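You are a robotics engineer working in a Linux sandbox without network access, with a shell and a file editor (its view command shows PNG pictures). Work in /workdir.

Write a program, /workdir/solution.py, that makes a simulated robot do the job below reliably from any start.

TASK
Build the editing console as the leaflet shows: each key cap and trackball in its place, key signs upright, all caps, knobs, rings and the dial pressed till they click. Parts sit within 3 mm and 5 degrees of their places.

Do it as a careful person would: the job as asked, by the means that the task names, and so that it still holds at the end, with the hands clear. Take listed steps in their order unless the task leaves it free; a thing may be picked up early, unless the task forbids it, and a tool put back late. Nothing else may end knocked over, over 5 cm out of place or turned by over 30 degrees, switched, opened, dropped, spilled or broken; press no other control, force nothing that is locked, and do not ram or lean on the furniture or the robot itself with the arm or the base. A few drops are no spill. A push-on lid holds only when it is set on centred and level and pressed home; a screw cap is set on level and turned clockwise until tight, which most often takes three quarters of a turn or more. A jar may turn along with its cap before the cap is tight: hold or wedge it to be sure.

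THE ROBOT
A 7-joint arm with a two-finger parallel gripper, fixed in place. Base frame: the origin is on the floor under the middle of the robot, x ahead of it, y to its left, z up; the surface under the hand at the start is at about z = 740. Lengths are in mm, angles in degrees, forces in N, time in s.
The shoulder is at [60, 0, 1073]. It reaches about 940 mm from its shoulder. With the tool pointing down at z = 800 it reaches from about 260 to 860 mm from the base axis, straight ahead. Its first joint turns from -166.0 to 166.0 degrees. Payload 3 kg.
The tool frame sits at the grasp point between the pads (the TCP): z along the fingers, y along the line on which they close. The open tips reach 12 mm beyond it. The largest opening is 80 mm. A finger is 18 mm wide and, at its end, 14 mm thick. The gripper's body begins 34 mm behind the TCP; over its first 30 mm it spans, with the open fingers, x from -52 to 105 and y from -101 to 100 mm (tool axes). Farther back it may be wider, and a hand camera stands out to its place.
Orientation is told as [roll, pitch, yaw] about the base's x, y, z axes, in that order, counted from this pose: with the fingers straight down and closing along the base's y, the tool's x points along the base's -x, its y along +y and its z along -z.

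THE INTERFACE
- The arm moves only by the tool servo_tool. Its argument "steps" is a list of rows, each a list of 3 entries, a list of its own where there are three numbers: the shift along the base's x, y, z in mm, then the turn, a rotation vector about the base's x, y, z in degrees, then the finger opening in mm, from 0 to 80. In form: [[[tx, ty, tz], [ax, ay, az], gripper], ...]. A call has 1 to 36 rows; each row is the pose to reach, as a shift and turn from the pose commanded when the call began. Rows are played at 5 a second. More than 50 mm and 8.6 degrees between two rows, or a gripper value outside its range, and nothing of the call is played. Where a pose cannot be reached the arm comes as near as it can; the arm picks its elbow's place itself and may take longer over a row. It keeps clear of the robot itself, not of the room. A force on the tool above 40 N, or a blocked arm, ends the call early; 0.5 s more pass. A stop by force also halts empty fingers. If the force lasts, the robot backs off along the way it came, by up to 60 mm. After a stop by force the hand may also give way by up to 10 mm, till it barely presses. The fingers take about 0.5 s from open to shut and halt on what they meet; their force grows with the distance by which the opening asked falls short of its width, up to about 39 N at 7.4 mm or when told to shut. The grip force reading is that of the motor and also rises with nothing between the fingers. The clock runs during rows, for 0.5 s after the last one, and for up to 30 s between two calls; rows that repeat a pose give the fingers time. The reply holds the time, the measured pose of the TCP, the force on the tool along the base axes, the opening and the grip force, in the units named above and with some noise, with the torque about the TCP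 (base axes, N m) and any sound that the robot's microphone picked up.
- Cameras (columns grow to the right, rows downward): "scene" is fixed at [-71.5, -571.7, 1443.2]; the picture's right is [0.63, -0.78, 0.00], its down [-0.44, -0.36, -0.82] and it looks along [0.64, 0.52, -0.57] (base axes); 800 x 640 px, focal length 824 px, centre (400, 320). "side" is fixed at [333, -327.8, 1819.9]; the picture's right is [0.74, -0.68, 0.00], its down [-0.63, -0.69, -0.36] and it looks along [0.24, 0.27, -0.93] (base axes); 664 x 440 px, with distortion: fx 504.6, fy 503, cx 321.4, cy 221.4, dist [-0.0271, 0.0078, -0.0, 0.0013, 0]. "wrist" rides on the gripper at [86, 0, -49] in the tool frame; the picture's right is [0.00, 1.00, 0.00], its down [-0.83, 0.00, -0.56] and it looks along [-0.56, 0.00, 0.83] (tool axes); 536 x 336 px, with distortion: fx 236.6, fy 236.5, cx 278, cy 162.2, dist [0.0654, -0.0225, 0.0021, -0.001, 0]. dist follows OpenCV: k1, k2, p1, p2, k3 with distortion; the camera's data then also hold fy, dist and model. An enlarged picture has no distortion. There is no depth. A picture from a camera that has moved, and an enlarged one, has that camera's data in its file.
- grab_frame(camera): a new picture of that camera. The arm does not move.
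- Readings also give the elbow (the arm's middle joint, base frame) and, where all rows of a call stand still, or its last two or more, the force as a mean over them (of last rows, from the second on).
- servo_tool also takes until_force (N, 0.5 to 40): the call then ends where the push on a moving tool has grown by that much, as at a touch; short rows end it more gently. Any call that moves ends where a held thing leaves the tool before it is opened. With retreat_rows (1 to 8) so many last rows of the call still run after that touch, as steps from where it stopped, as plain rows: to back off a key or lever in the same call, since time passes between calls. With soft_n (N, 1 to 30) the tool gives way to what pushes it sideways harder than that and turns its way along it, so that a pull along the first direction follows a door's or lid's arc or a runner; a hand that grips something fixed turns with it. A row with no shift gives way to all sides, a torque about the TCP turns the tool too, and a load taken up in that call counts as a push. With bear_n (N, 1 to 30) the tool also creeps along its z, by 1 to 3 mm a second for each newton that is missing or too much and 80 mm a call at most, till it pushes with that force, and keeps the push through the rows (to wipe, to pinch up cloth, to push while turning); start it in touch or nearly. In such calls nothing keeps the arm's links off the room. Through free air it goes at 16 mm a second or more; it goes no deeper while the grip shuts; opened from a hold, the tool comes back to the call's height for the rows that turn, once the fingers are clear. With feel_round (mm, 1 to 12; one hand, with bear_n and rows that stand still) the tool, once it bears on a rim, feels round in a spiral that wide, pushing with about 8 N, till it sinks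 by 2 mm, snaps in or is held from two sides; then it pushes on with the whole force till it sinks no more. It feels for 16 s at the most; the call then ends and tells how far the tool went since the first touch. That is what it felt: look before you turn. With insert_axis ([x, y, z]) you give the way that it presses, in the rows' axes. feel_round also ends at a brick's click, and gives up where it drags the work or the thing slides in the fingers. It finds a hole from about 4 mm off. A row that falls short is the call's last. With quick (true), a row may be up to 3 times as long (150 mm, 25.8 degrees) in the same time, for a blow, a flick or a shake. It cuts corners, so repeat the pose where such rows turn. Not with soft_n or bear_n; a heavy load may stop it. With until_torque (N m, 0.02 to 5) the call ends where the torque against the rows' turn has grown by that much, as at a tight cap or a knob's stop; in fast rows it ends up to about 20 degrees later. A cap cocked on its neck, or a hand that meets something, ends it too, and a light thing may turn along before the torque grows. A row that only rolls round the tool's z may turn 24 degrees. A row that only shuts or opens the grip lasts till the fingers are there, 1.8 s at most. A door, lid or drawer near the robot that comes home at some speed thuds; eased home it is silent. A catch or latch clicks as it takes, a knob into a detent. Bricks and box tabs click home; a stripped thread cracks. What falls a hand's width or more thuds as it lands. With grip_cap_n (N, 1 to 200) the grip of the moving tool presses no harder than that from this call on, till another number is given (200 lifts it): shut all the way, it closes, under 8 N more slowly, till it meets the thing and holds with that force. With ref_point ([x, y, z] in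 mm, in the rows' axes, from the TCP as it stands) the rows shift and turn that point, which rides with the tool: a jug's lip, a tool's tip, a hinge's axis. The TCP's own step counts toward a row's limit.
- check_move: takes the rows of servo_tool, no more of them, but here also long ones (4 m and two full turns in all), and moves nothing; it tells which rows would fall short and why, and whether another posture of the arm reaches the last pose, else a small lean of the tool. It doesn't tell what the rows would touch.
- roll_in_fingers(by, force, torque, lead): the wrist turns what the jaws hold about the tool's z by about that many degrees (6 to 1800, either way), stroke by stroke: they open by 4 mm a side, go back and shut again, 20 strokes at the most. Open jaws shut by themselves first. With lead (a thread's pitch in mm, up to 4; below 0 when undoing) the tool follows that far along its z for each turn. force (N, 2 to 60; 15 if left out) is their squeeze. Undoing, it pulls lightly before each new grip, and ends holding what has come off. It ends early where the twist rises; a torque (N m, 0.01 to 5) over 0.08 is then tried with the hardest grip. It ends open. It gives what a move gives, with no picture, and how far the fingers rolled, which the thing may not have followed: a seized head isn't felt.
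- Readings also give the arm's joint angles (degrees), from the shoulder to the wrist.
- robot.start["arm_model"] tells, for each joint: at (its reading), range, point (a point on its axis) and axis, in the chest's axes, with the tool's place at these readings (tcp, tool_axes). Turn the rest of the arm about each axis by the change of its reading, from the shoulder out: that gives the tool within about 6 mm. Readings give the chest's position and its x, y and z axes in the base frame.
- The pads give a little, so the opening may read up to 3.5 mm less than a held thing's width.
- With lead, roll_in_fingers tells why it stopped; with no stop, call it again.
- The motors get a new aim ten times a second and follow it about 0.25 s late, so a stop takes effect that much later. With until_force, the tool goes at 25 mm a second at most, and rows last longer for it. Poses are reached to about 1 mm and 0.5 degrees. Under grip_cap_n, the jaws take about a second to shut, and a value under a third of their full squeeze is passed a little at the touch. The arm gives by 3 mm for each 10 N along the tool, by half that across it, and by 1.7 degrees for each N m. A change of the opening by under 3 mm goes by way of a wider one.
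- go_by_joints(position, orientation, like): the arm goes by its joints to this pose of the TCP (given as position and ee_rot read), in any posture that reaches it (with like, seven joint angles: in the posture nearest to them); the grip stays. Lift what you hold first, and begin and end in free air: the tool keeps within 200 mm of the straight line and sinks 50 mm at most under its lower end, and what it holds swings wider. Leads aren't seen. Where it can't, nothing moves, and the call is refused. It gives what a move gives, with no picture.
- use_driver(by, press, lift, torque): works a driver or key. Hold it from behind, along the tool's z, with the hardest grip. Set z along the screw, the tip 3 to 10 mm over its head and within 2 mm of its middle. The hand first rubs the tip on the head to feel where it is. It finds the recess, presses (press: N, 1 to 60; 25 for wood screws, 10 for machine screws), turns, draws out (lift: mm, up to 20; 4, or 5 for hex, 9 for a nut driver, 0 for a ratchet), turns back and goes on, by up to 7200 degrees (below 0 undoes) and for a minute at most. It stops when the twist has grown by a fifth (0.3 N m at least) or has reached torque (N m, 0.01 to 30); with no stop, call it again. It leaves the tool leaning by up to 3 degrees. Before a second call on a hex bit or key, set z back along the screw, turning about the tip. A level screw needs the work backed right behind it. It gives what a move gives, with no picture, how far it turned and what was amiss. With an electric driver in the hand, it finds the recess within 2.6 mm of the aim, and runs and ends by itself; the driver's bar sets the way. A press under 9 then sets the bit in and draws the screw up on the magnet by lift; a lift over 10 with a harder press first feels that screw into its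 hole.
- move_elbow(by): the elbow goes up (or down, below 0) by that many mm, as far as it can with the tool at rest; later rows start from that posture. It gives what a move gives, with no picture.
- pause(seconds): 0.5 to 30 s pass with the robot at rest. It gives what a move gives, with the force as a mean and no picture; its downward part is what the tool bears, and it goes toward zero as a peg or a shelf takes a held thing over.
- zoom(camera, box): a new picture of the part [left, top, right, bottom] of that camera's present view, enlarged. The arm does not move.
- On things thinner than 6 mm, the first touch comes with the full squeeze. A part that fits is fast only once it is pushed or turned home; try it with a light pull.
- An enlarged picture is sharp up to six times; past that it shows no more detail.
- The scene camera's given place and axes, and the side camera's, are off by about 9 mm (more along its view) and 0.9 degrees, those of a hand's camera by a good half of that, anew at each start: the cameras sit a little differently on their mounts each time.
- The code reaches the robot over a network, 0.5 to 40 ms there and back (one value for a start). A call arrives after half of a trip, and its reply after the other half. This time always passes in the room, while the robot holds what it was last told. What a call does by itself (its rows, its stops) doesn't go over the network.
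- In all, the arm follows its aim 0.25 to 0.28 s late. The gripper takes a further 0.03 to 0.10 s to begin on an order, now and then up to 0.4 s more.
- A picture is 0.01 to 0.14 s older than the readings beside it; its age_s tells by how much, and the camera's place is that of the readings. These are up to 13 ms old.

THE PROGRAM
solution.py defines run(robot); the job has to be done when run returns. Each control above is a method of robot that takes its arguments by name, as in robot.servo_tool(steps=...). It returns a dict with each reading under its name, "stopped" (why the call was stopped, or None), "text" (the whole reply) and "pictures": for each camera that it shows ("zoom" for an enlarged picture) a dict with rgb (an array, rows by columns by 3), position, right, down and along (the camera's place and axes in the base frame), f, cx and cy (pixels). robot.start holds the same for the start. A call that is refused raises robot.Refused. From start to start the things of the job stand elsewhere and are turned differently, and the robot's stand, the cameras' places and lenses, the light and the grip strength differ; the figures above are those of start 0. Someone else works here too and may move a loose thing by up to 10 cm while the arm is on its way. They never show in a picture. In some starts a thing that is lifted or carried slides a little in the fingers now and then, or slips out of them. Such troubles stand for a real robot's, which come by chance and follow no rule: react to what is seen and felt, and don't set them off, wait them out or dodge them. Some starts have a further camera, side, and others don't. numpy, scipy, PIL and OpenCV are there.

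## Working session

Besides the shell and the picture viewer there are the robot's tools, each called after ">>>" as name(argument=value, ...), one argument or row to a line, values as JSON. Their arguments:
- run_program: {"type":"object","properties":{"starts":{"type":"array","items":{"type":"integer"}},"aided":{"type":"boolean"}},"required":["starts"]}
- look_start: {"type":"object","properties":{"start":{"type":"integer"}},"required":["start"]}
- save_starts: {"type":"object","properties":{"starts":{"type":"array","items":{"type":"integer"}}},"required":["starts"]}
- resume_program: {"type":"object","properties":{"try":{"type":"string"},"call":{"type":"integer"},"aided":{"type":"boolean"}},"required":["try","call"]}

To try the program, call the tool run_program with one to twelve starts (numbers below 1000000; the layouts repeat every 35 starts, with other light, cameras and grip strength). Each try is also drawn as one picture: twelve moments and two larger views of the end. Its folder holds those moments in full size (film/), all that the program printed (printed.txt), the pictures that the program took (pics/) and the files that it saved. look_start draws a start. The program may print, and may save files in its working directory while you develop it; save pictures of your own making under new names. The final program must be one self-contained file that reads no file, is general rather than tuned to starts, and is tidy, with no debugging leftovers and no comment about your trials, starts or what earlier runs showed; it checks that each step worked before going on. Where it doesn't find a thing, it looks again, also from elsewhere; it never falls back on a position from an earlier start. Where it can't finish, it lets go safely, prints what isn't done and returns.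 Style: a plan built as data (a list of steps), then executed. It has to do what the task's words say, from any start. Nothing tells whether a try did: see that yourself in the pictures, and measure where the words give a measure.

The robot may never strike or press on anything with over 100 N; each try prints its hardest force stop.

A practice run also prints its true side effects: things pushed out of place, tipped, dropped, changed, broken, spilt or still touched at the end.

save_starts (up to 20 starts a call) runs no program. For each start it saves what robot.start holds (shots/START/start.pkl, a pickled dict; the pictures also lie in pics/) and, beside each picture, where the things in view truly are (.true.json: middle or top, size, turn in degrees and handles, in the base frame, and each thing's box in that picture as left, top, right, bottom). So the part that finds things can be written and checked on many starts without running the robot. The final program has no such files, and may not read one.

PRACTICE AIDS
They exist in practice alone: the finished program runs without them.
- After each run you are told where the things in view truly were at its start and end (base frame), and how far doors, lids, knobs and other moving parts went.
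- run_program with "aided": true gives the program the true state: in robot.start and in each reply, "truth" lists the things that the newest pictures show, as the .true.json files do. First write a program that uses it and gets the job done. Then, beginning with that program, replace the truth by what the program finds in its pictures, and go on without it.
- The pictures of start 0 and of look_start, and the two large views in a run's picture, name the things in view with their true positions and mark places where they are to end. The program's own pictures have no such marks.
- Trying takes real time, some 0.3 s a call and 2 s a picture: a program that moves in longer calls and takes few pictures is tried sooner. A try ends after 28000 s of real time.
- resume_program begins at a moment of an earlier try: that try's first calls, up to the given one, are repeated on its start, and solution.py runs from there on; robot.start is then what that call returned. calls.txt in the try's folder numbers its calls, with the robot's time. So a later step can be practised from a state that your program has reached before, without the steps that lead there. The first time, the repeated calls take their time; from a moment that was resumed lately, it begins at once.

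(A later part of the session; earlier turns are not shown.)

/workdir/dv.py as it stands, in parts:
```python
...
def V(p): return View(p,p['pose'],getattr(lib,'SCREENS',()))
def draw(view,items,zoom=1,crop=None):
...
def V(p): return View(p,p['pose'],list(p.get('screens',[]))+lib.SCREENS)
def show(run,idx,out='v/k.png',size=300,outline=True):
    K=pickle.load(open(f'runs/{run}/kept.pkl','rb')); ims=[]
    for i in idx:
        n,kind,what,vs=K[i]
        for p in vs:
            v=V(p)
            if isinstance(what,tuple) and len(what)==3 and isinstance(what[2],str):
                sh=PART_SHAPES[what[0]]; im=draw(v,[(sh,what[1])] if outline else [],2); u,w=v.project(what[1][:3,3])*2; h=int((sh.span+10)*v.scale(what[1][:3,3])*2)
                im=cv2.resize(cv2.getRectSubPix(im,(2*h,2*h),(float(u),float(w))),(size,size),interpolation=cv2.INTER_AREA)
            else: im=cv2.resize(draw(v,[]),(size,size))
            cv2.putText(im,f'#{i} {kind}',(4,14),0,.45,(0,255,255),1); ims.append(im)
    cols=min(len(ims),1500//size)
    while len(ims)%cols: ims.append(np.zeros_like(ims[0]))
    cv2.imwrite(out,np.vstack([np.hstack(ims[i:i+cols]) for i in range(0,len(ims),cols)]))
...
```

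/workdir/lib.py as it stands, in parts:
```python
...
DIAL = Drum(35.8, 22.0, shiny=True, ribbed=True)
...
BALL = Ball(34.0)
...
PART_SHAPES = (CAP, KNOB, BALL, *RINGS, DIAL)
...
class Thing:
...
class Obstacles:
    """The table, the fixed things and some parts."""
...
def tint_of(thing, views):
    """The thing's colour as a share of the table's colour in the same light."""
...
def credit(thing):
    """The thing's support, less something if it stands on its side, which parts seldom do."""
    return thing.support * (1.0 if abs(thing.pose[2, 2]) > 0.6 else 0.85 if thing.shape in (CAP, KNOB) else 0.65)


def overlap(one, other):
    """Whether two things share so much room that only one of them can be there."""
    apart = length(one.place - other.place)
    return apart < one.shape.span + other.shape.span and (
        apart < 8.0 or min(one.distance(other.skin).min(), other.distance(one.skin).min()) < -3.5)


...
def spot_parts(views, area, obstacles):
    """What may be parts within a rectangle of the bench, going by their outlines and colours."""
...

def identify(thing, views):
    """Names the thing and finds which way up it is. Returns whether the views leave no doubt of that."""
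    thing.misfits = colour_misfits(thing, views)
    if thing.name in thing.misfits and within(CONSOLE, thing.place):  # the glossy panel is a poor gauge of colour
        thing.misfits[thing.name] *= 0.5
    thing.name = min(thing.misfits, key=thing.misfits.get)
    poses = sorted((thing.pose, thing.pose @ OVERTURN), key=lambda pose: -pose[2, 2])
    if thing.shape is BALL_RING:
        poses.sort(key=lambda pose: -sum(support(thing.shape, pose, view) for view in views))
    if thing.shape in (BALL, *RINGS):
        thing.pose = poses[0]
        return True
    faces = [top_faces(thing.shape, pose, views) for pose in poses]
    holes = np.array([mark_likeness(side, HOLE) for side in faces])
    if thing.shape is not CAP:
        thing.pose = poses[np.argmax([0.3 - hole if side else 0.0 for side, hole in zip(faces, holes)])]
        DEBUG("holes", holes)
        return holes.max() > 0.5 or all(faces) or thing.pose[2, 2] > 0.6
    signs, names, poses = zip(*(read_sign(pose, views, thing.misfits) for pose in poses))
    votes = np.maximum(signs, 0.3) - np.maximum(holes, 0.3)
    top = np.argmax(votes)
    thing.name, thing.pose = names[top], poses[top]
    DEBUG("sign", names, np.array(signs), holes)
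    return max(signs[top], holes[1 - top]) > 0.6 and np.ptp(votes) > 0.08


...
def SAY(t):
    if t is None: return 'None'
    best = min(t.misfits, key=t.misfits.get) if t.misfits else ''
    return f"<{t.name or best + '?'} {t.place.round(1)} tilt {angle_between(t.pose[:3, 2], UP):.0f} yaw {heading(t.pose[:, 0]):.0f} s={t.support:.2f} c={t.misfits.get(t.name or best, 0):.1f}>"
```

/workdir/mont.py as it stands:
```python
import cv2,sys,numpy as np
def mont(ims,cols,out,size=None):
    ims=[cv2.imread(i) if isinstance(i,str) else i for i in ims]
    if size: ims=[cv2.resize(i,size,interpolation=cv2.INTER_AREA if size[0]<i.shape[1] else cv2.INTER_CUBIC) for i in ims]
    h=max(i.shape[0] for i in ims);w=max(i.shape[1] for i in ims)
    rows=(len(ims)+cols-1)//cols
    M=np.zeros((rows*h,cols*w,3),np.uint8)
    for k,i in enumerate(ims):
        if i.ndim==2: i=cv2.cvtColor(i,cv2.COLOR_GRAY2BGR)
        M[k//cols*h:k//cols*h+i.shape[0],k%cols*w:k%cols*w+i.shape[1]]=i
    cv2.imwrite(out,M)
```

View /workdir/v/k.png

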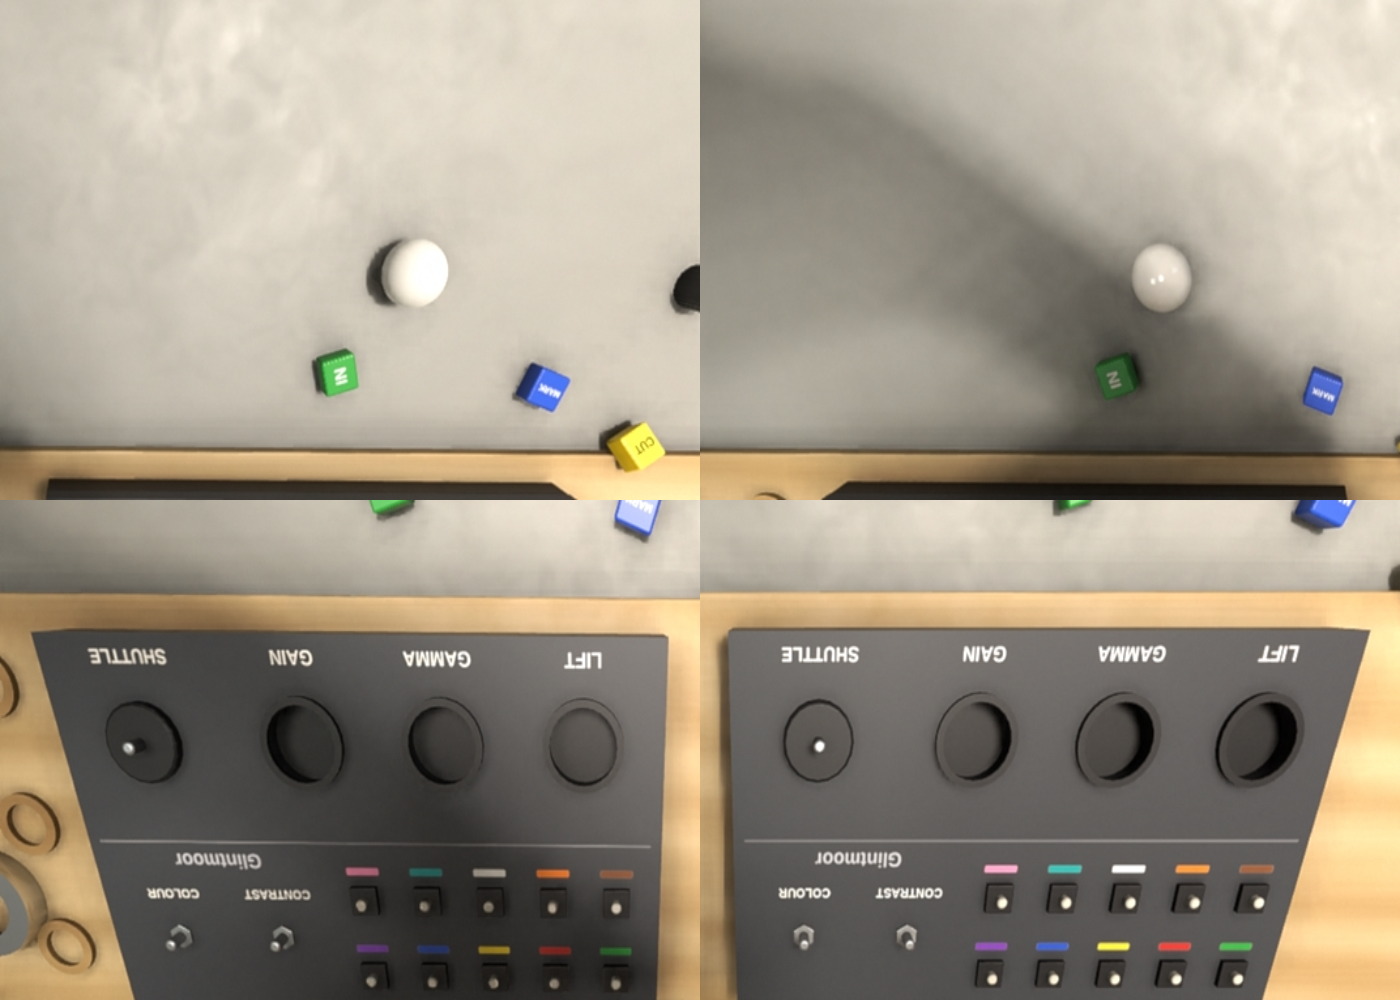

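```bash
cd /workdir && python3 - <<E
from dv import *
import glob
ims=[]
for run in sorted(glob.glob('runs/0[12]*')):
    try: K=pickle.load(open(run+'/kept.pkl','rb'))
    except Exception: continue
    for i,(n,k,w,vs) in enumerate(K):
        if k=='identify' and PART_SHAPES[w[0]] is BALL:
            t=Thing(BALL,w[1]); views=[V(p) for p in vs]
            print(run,i,w[2],w[1][:3,3].round(),[tint_of(t,[v]).round(2) for v in views])
            for v in views[:2]:
                im=draw(v,[],1,(t.place,40)); cv2.putText(im,run[5:]+w[2][:5],(4,14),0,.45,(0,255,255),1); ims.append(cv2.resize(im,(180,180)))
while len(ims)%8: ims.append(ims[0]*0)
cv2.imwrite('v/k.png',np.vstack([np.hstack(ims[i:i+8]) for i in range(0,len(ims),8)]))
E
```

```text
runs/016_start26 47 black ball [  35. -203.   25.] [array([0.33, 0.31, 0.31]), array([0.29, 0.28, 0.3 ])]
runs/016_start26 50 grey ball [ 156. -155.   25.] [array([0.88, 0.87, 0.85]), array([0.69, 0.67, 0.73])]
runs/016_start26 53 white ball [-170.  -91.   17.] [array([1.31, 1.27, 1.25]), array([1.32, 1.32, 1.32])]
runs/017_start0 95 black ball [  59. -388.   17.] [array([0.33, 0.32, 0.3 ]), array([0.25, 0.24, 0.24])]
runs/017_start0 98 black ball [ -60. -284.   26.] [array([0.26, 0.24, 0.25]), array([0.28, 0.27, 0.29])]
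runs/017_start0 103 grey ball [-176. -255.   17.] [array([0.81, 0.82, 0.85]), array([0.8 , 0.81, 0.84])]
runs/017_start0 106 grey ball [-166. -268.   17.] [array([0.64, 0.65, 0.67]), array([0.8 , 0.81, 0.84])]
runs/017_start0 109 grey ball [-164. -285.   17.] [array([0.69, 0.69, 0.7 ]), array([0.81, 0.8 , 0.83])]
runs/017_start0 114 white ball [  58. -299.   26.] [array([1.35, 1.31, 1.37]), array([1.25, 1.21, 1.3 ])]
runs/021_start11 97 black ball [ 161. -394.   17.] [array([0.34, 0.32, 0.3 ]), array([0.27, 0.25, 0.25])]
runs/021_start11 102 grey ball [176.   2.  26.] [array([0.84, 0.86, 0.94]), array([0.78, 0.8 , 0.87])]
runs/021_start11 107 grey ball [-210.   51.   17.] [array([1.06, 1.04, 1.02]), array([1.02, 1.03, 1.04])]
runs/021_start23 75 black ball [-183. -181.   17.] [array([0.28, 0.27, 0.26]), array([0.3 , 0.28, 0.29])]
runs/021_start23 78 black ball [-183. -181.   17.] [array([0.29, 0.27, 0.27]), array([0.3 , 0.29, 0.29])]
runs/021_start23 83 grey ball [ 123. -251.   26.] [array([0.88, 0.9 , 0.99]), array([0.84, 0.86, 0.95])]
runs/021_start23 88 white ball [-187. -303.   17.] [array([1.45, 1.41, 1.4 ]), array([1.35, 1.34, 1.35])]
runs/021_start26 106 black ball [  35. -204.   26.] [array([0.29, 0.27, 0.3 ]), array([0.29, 0.28, 0.28])]
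runs/021_start26 111 grey ball [ 157. -155.   26.] [array([0.87, 0.86, 0.9 ]), array([0.8 , 0.79, 0.79])]
runs/021_start26 116 white ball [-170.  -91.   17.] [array([1.33, 1.29, 1.29]), array([1.24, 1.23, 1.23])]
runs/021_start31 85 black ball [  20. -388.   17.] [array([0.28, 0.28, 0.28]), array([0.27, 0.26, 0.26])]
runs/021_start31 90 grey ball [-105. -395.   17.] [array([0.83, 0.84, 0.9 ]), array([0.8 , 0.81, 0.84])]
runs/021_start31 95 white ball [-181.   11.   17.] [array([1.48, 1.44, 1.42]), array([1.32, 1.3 , 1.32])]
runs/021_start6 88 black ball [ -10. -306.   26.] [array([0.26, 0.24, 0.26]), array([0.24, 0.24, 0.25])]
runs/021_start6 93 grey ball [ -50. -244.   26.] [array([0.85, 0.85, 0.85]), array([0.71, 0.72, 0.77])]
runs/021_start6 98 white ball [-153.   11.   17.] [array([1.42, 1.39, 1.37]), array([1.18, 1.18, 1.18])]
```

View /workdir/v/k.png

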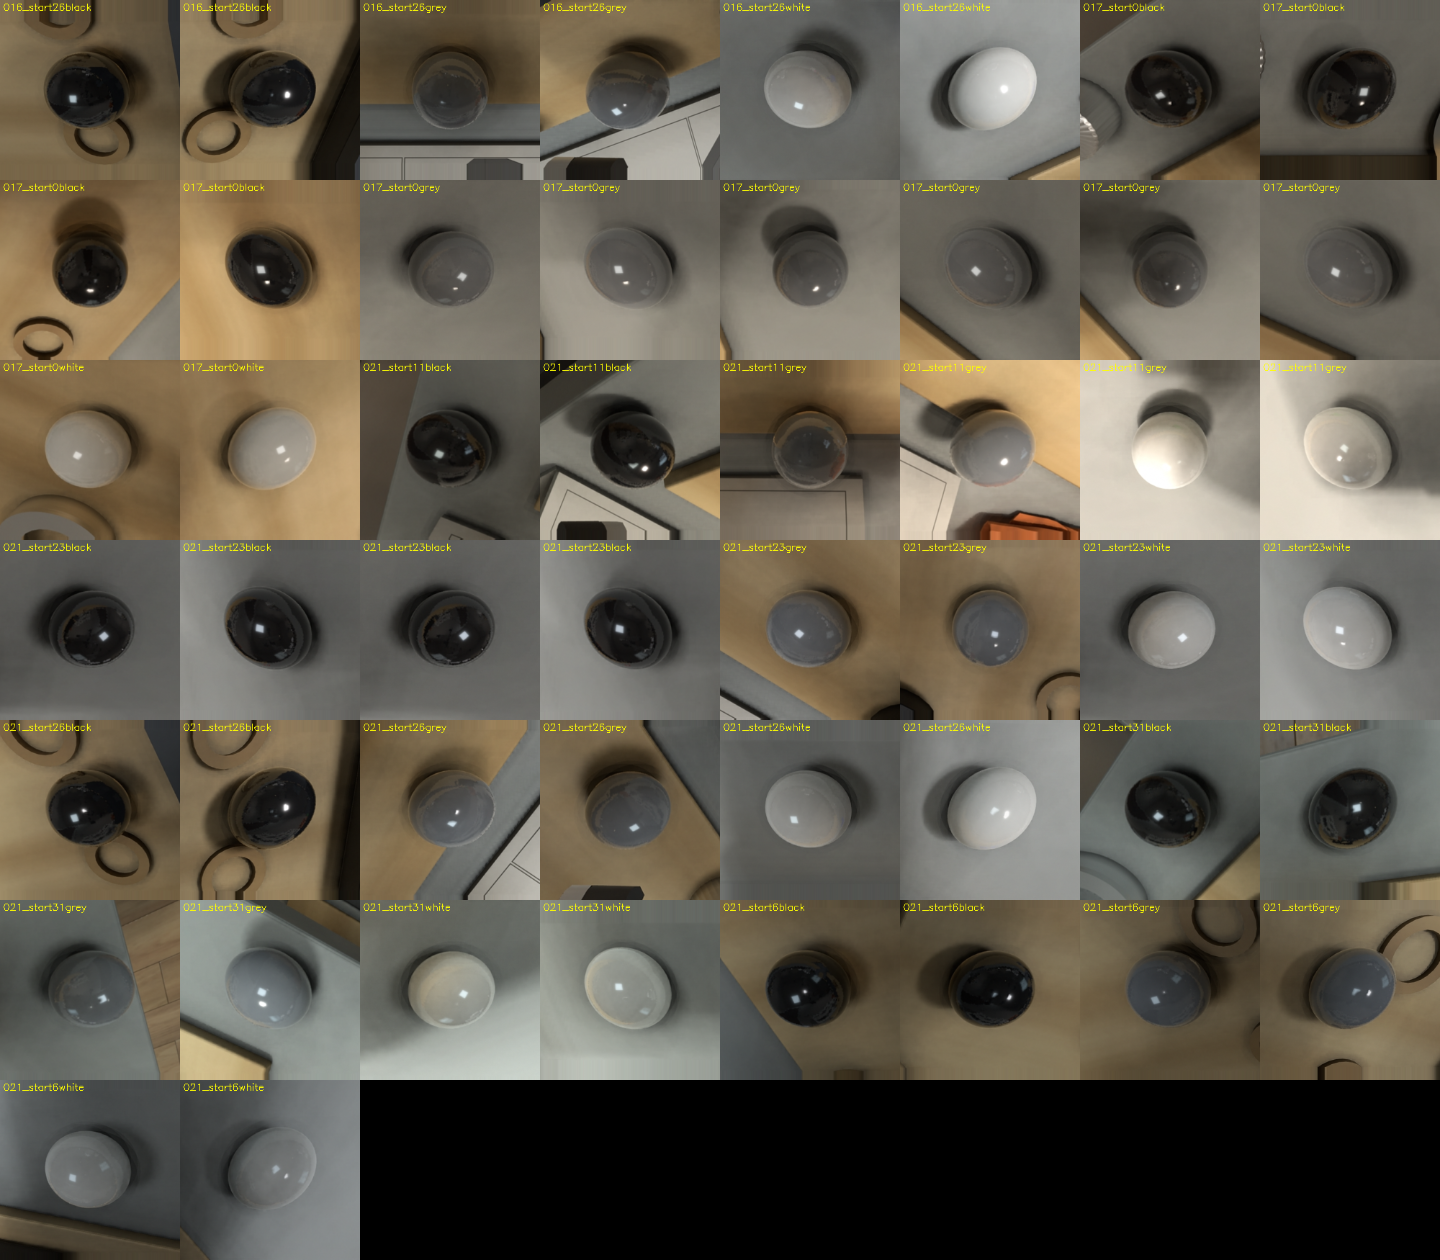

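```bash
cd /workdir && grep -v '   >' runs/021_start31/log.txt | cut -c1-170 | grep -v 'calibration\|kept\|holes\|sign ' | tail -n 48; echo; grep -v '   >' runs/021_start15/log.txt | cut -c1-170 | grep -v 'calibration\|kept\|holes\|sign ' | awk '/purple/{f=1} f' | head -20
```

```text
[455] touch [ 0.63 -0.34  3.3 ]
[456] FELT [-0.29  0.01  0.1 ] stopped in row 2: it sank and bears again, or is held from two sides; the commanded pose is now the measured one
[458] pressed True [-0.22  0.08  0.1 ]
[461] sees ball ring [-0.02  0.23  0.  ] 0.00 0.74 #108
[461] DONE ball ring
[464] drift (array([0.55, 0.29]), np.float64(0.030467329174844196)) #109
[470] examine <ball ring? [ 110.  -390.4    8. ] tilt 1 yaw 0 s=0.79 c=0.7> -> <? [ 110.5 -390.6    7.5] tilt 0 yaw 0 s=0.90 c=0.0> #110
[470] is <ball ring [ 110.5 -390.6    7.5] tilt 0 yaw 0 s=0.90 c=0.9> True 2 #111
[472] grasp [-6.   0.   8.5] pitch 36.00 (array([-25.45, -25.46,   0.  ]), np.float64(135.0045199404756)) 65.00
[474] sees ball ring [ 0.1  -0.35  0.  ] 0.00 0.81 #112
[479] aside [-225. -255.    0.] True (np.float64(35.99999999773328), 0.0, np.float64(0.0)) (array([ 31.18, -18.  ,   0.  ]), np.float64(-119.99999998387766))
[482] AGAIN ball ring
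[487] examine <ball ring [-224.5 -253.6    7.5] tilt 0 yaw 105 s=0.90 c=0.9> -> <? [-224.2 -253.7    7.5] tilt 0 yaw 105 s=0.91 c=0.0> #113
[487] is <ball ring [-224.2 -253.7    7.5] tilt 0 yaw 105 s=0.91 c=0.8> True 2 #114
[488] grasp [0. 0. 7.] pitch -0.00 (array([-0.,  0.,  0.]), np.float64(-135.03949973662932)) 65.00
[490] sees ball ring [0.22 0.37 0.  ] 0.00 0.78 #115
[494] in hand [0.   0.01 0.91] 0.0 s=0.39; [ 2.28 -0.07 -0.  ] 0.2 s=0.72; SLID #116
[497] touch [-0.15 -0.11 -0.08]
[499] pressed True [-0.01 -0.11 -0.08]
[502] sees ball ring [0.14 0.02 0.  ] 0.00 0.86 #117
[502] DONE ball ring
[507] examine <shuttle ring? [  43.8 -296.1   14.8] tilt 1 yaw 0 s=0.84 c=0.3> -> <? [  43.9 -295.8   16. ] tilt 0 yaw 0 s=0.82 c=0.0> #118
[507] is <shuttle ring [  43.9 -295.8   16. ] tilt 0 yaw 0 s=0.82 c=0.2> True 2 #119
[508] grasp [0. 0. 7.] pitch -0.00 (array([-0.,  0.,  0.]), np.float64(-134.99864908652143)) 67.00
[510] sees shuttle ring [-0.15  0.11  0.  ] 0.00 0.78 #120
[514] in hand [ 0.   -0.14  0.22] 0.0 s=0.72; [ 0.1  -0.17  0.14] -0.1 s=0.71;  #121
[517] touch [1.34 0.51 4.7 ]
[518] FELT [ 0.14  0.3  -0.3 ] stopped in row 2: it sank and bears again, or is held from two sides; the commanded pose is now the measured one
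[520] pressed True [ 0.14  0.3  -0.3 ]
[523] sees shuttle ring [0.29 0.27 0.  ] 0.00 0.69 #122
[523] DONE shuttle ring
[525] drift (array([0.82, 0.29]), np.float64(0.011822787782024885)) #123
[530] survey (255.0, 400.0, 270.0, 470.0) 0 #124
[535] survey (70.0, 255.0, 400.0, 480.0) 0 #125
[540] survey (70.0, 255.0, 140.0, 420.0) 0 #126
[544] survey (-115.0, 70.0, 400.0, 480.0) 0 #127
[548] survey (-115.0, 70.0, 140.0, 420.0) 0 #128
[553] survey (70.0, 255.0, -140.0, 140.0) 0 #129
[557] survey (-115.0, 70.0, -140.0, 140.0) 0 #130
[561] survey (-300.0, -115.0, 420.0, 660.0) 0 #131
[565] survey (-300.0, -115.0, 140.0, 420.0) 0 #132
[570] survey (70.0, 255.0, -420.0, -140.0) 1 #133
[574] survey (-300.0, -115.0, -140.0, 140.0) 0 #134
[578] survey (-115.0, 70.0, -420.0, -140.0) 0 #135
[584] survey (-410.0, -300.0, 140.0, 420.0) 0 #136
[590] survey (-410.0, -300.0, -140.0, 140.0) 0 #137
[595] survey (-300.0, -115.0, -420.0, -140.0) 5 #138
[601] survey (-410.0, -300.0, -420.0, -140.0) 1 #139

[242] examine <purple cap? [299.3 354.4   6.4] tilt 2 yaw 59 s=0.75 c=0.2> -> <? [299.4 354.6   6.7] tilt 0 yaw 58 s=0.83 c=0.0> #52
[242] is <purple cap [299.4 354.6   6.7] tilt 0 yaw -32 s=0.83 c=0.3> True 2 #53
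[242] TROUBLE the hand cannot get at the purple cap
[248] examine <purple cap [299.4 354.6   6.7] tilt 0 yaw -32 s=0.83 c=0.3> -> <? [299.8 354.4   6.5] tilt 0 yaw -121 s=0.85 c=0.0> #54
[248] is <purple cap [299.8 354.4   6.5] tilt 0 yaw -31 s=0.85 c=0.3> True 2 #55
[248] TROUBLE the hand cannot get at the purple cap
[254] examine <purple cap [299.8 354.4   6.5] tilt 0 yaw -31 s=0.85 c=0.3> -> <? [300.  354.3   6.5] tilt 0 yaw 58 s=0.84 c=0.0> #56
[254] is <purple cap [300.  354.3   6.5] tilt 0 yaw -32 s=0.84 c=0.2> True 2 #57
[254] TROUBLE the hand cannot get at the purple cap
[260] examine <purple cap [300.  354.3   6.5] tilt 0 yaw -32 s=0.84 c=0.2> -> <? [299.6 354.5   6.5] tilt 0 yaw -32 s=0.77 c=0.0> #58
[260] is <purple cap [299.6 354.5   6.5] tilt 0 yaw -32 s=0.77 c=0.4> True 2 #59
[260] TROUBLE the hand cannot get at the purple cap
[266] examine <purple cap [299.6 354.5   6.5] tilt 0 yaw -32 s=0.77 c=0.4> -> <? [299.7 354.6   6.5] tilt 0 yaw -33 s=0.81 c=0.0> #60
[266] is <purple cap [299.7 354.6   6.5] tilt 0 yaw -33 s=0.81 c=0.2> True 2 #61
[266] TROUBLE the hand cannot get at the purple cap
[272] examine <purple cap [299.7 354.6   6.5] tilt 0 yaw -33 s=0.81 c=0.2> -> <? [299.6 354.4   6.5] tilt 0 yaw -121 s=0.84 c=0.0> #62
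[272] is <purple cap [299.6 354.4   6.5] tilt 0 yaw -31 s=0.84 c=0.4> True 2 #63
[272] TROUBLE the hand cannot get at the purple cap
[278] examine <purple cap [299.6 354.4   6.5] tilt 0 yaw -31 s=0.84 c=0.4> -> <? [299.7 354.5   6.5] tilt 0 yaw 58 s=0.85 c=0.0> #64
[278] is <purple cap [299.7 354.5   6.5] tilt 0 yaw -32 s=0.85 c=0.2> True 2 #65
```

```bash
cd /workdir && python3 - <<E
from dv import *
K=pickle.load(open('runs/021_start31/kept.pkl','rb'))
ims=[cv2.resize(K[i][3][0]['rgb'][...,::-1],(460,340),interpolation=cv2.INTER_AREA) for i in (1,2,3,6,5,4,7,8,9)]
cv2.imwrite('v/k.png',np.vstack([np.hstack(ims[i:i+3]) for i in (0,3,6)]))
print(K[1][3][0]['rgb'].shape)
E
```

```text
(332, 536, 3)
```

View /workdir/v/k.png

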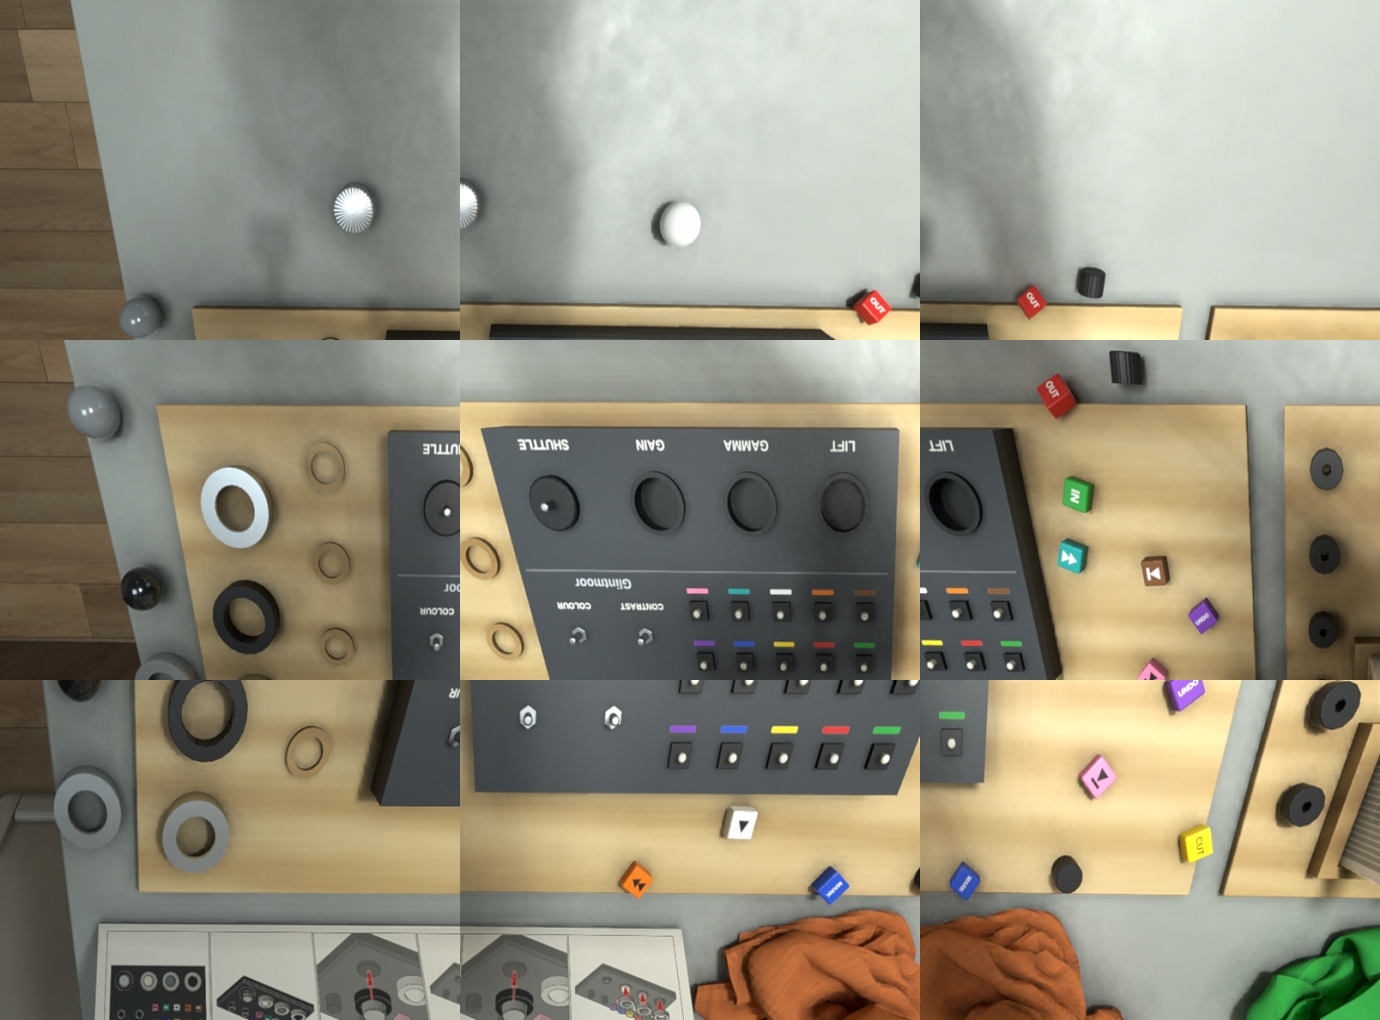

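```bash
cd /workdir && python3 - <<E
from dv import *
import time
for run in ('021_start31','021_start11','021_start15','021_start23','021_start26','021_start6','017_start0'):
    K=pickle.load(open(f'runs/{run}/kept.pkl','rb'))
    print(run)
    for i in range(1,10):
        n,k,area,vs=K[i]
        if area[2]>100: continue
        views=[V(p) for p in vs]
        S=list(spot_parts(views,area,Obstacles([])))
        D=[t for t in S if t.shape is DIAL]
        if run=='021_start31' and i==1: print([SAY(t) for t in S])
        for d in sorted(D,key=lambda t:-t.support)[:3]:
            print('  ',i,SAY(d),[ (min(t.misfits,key=t.misfits.get),round(credit(t),2)) for t in S if t.shape is not DIAL and overlap(t,d)][:5])
E
```

```text
021_start31
['<white ball? [-192.7 -186.8   18.2] tilt 0 yaw -0 s=0.47 c=1.0>', '<dial? [-193.9 -187.8   12.4] tilt 3 yaw -1 s=0.39 c=0.8>', '<white ball? [-192.8 -186.8   18.2] tilt 0 yaw -0 s=0.47 c=0.9>', '<dial? [-193.4 -187.1   11.4] tilt 3 yaw 0 s=0.39 c=0.8>']
   1 <dial? [-193.9 -187.8   12.4] tilt 3 yaw -1 s=0.39 c=0.8> [('white ball', np.float64(0.47)), ('white ball', np.float64(0.47))]
   1 <dial? [-193.4 -187.1   11.4] tilt 3 yaw 0 s=0.39 c=0.8> [('white ball', np.float64(0.47)), ('white ball', np.float64(0.47))]
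021_start11
   6 <dial? [ -51.2 -271.8   20.4] tilt 4 yaw -0 s=0.44 c=0.4> [('white ball', np.float64(0.41))]
021_start15
   7 <dial? [ 133.8 -185.2   19.5] tilt 3 yaw 0 s=0.53 c=0.2> [('white ball', np.float64(0.51)), ('white ball', np.float64(0.51))]
   7 <dial? [ 133.9 -185.7   19.9] tilt 4 yaw 1 s=0.42 c=0.2> [('white ball', np.float64(0.51)), ('white ball', np.float64(0.51))]
021_start23
   6 <dial? [  23.5 -394.2   10.1] tilt 2 yaw -0 s=0.55 c=0.6> [('white ball', np.float64(0.38))]
   6 <dial? [  23.7 -394.3    9.9] tilt 2 yaw -0 s=0.55 c=0.6> [('white ball', np.float64(0.38))]
021_start26
   7 <dial? [ 157.9 -260.    19.1] tilt 2 yaw 0 s=0.49 c=0.4> []
021_start6
   7 <dial? [ 140.4 -214.8   19.8] tilt 2 yaw 0 s=0.59 c=0.3> [('white ball', np.float64(0.46))]
017_start0
   7 <dial? [ 117.8 -398.4   10.6] tilt 3 yaw 0 s=0.54 c=0.6> [('white ball', np.float64(0.35))]
   7 <dial? [ 117.  -398.3   10.5] tilt 4 yaw 1 s=0.45 c=0.6> [('white ball', np.float64(0.35))]
```

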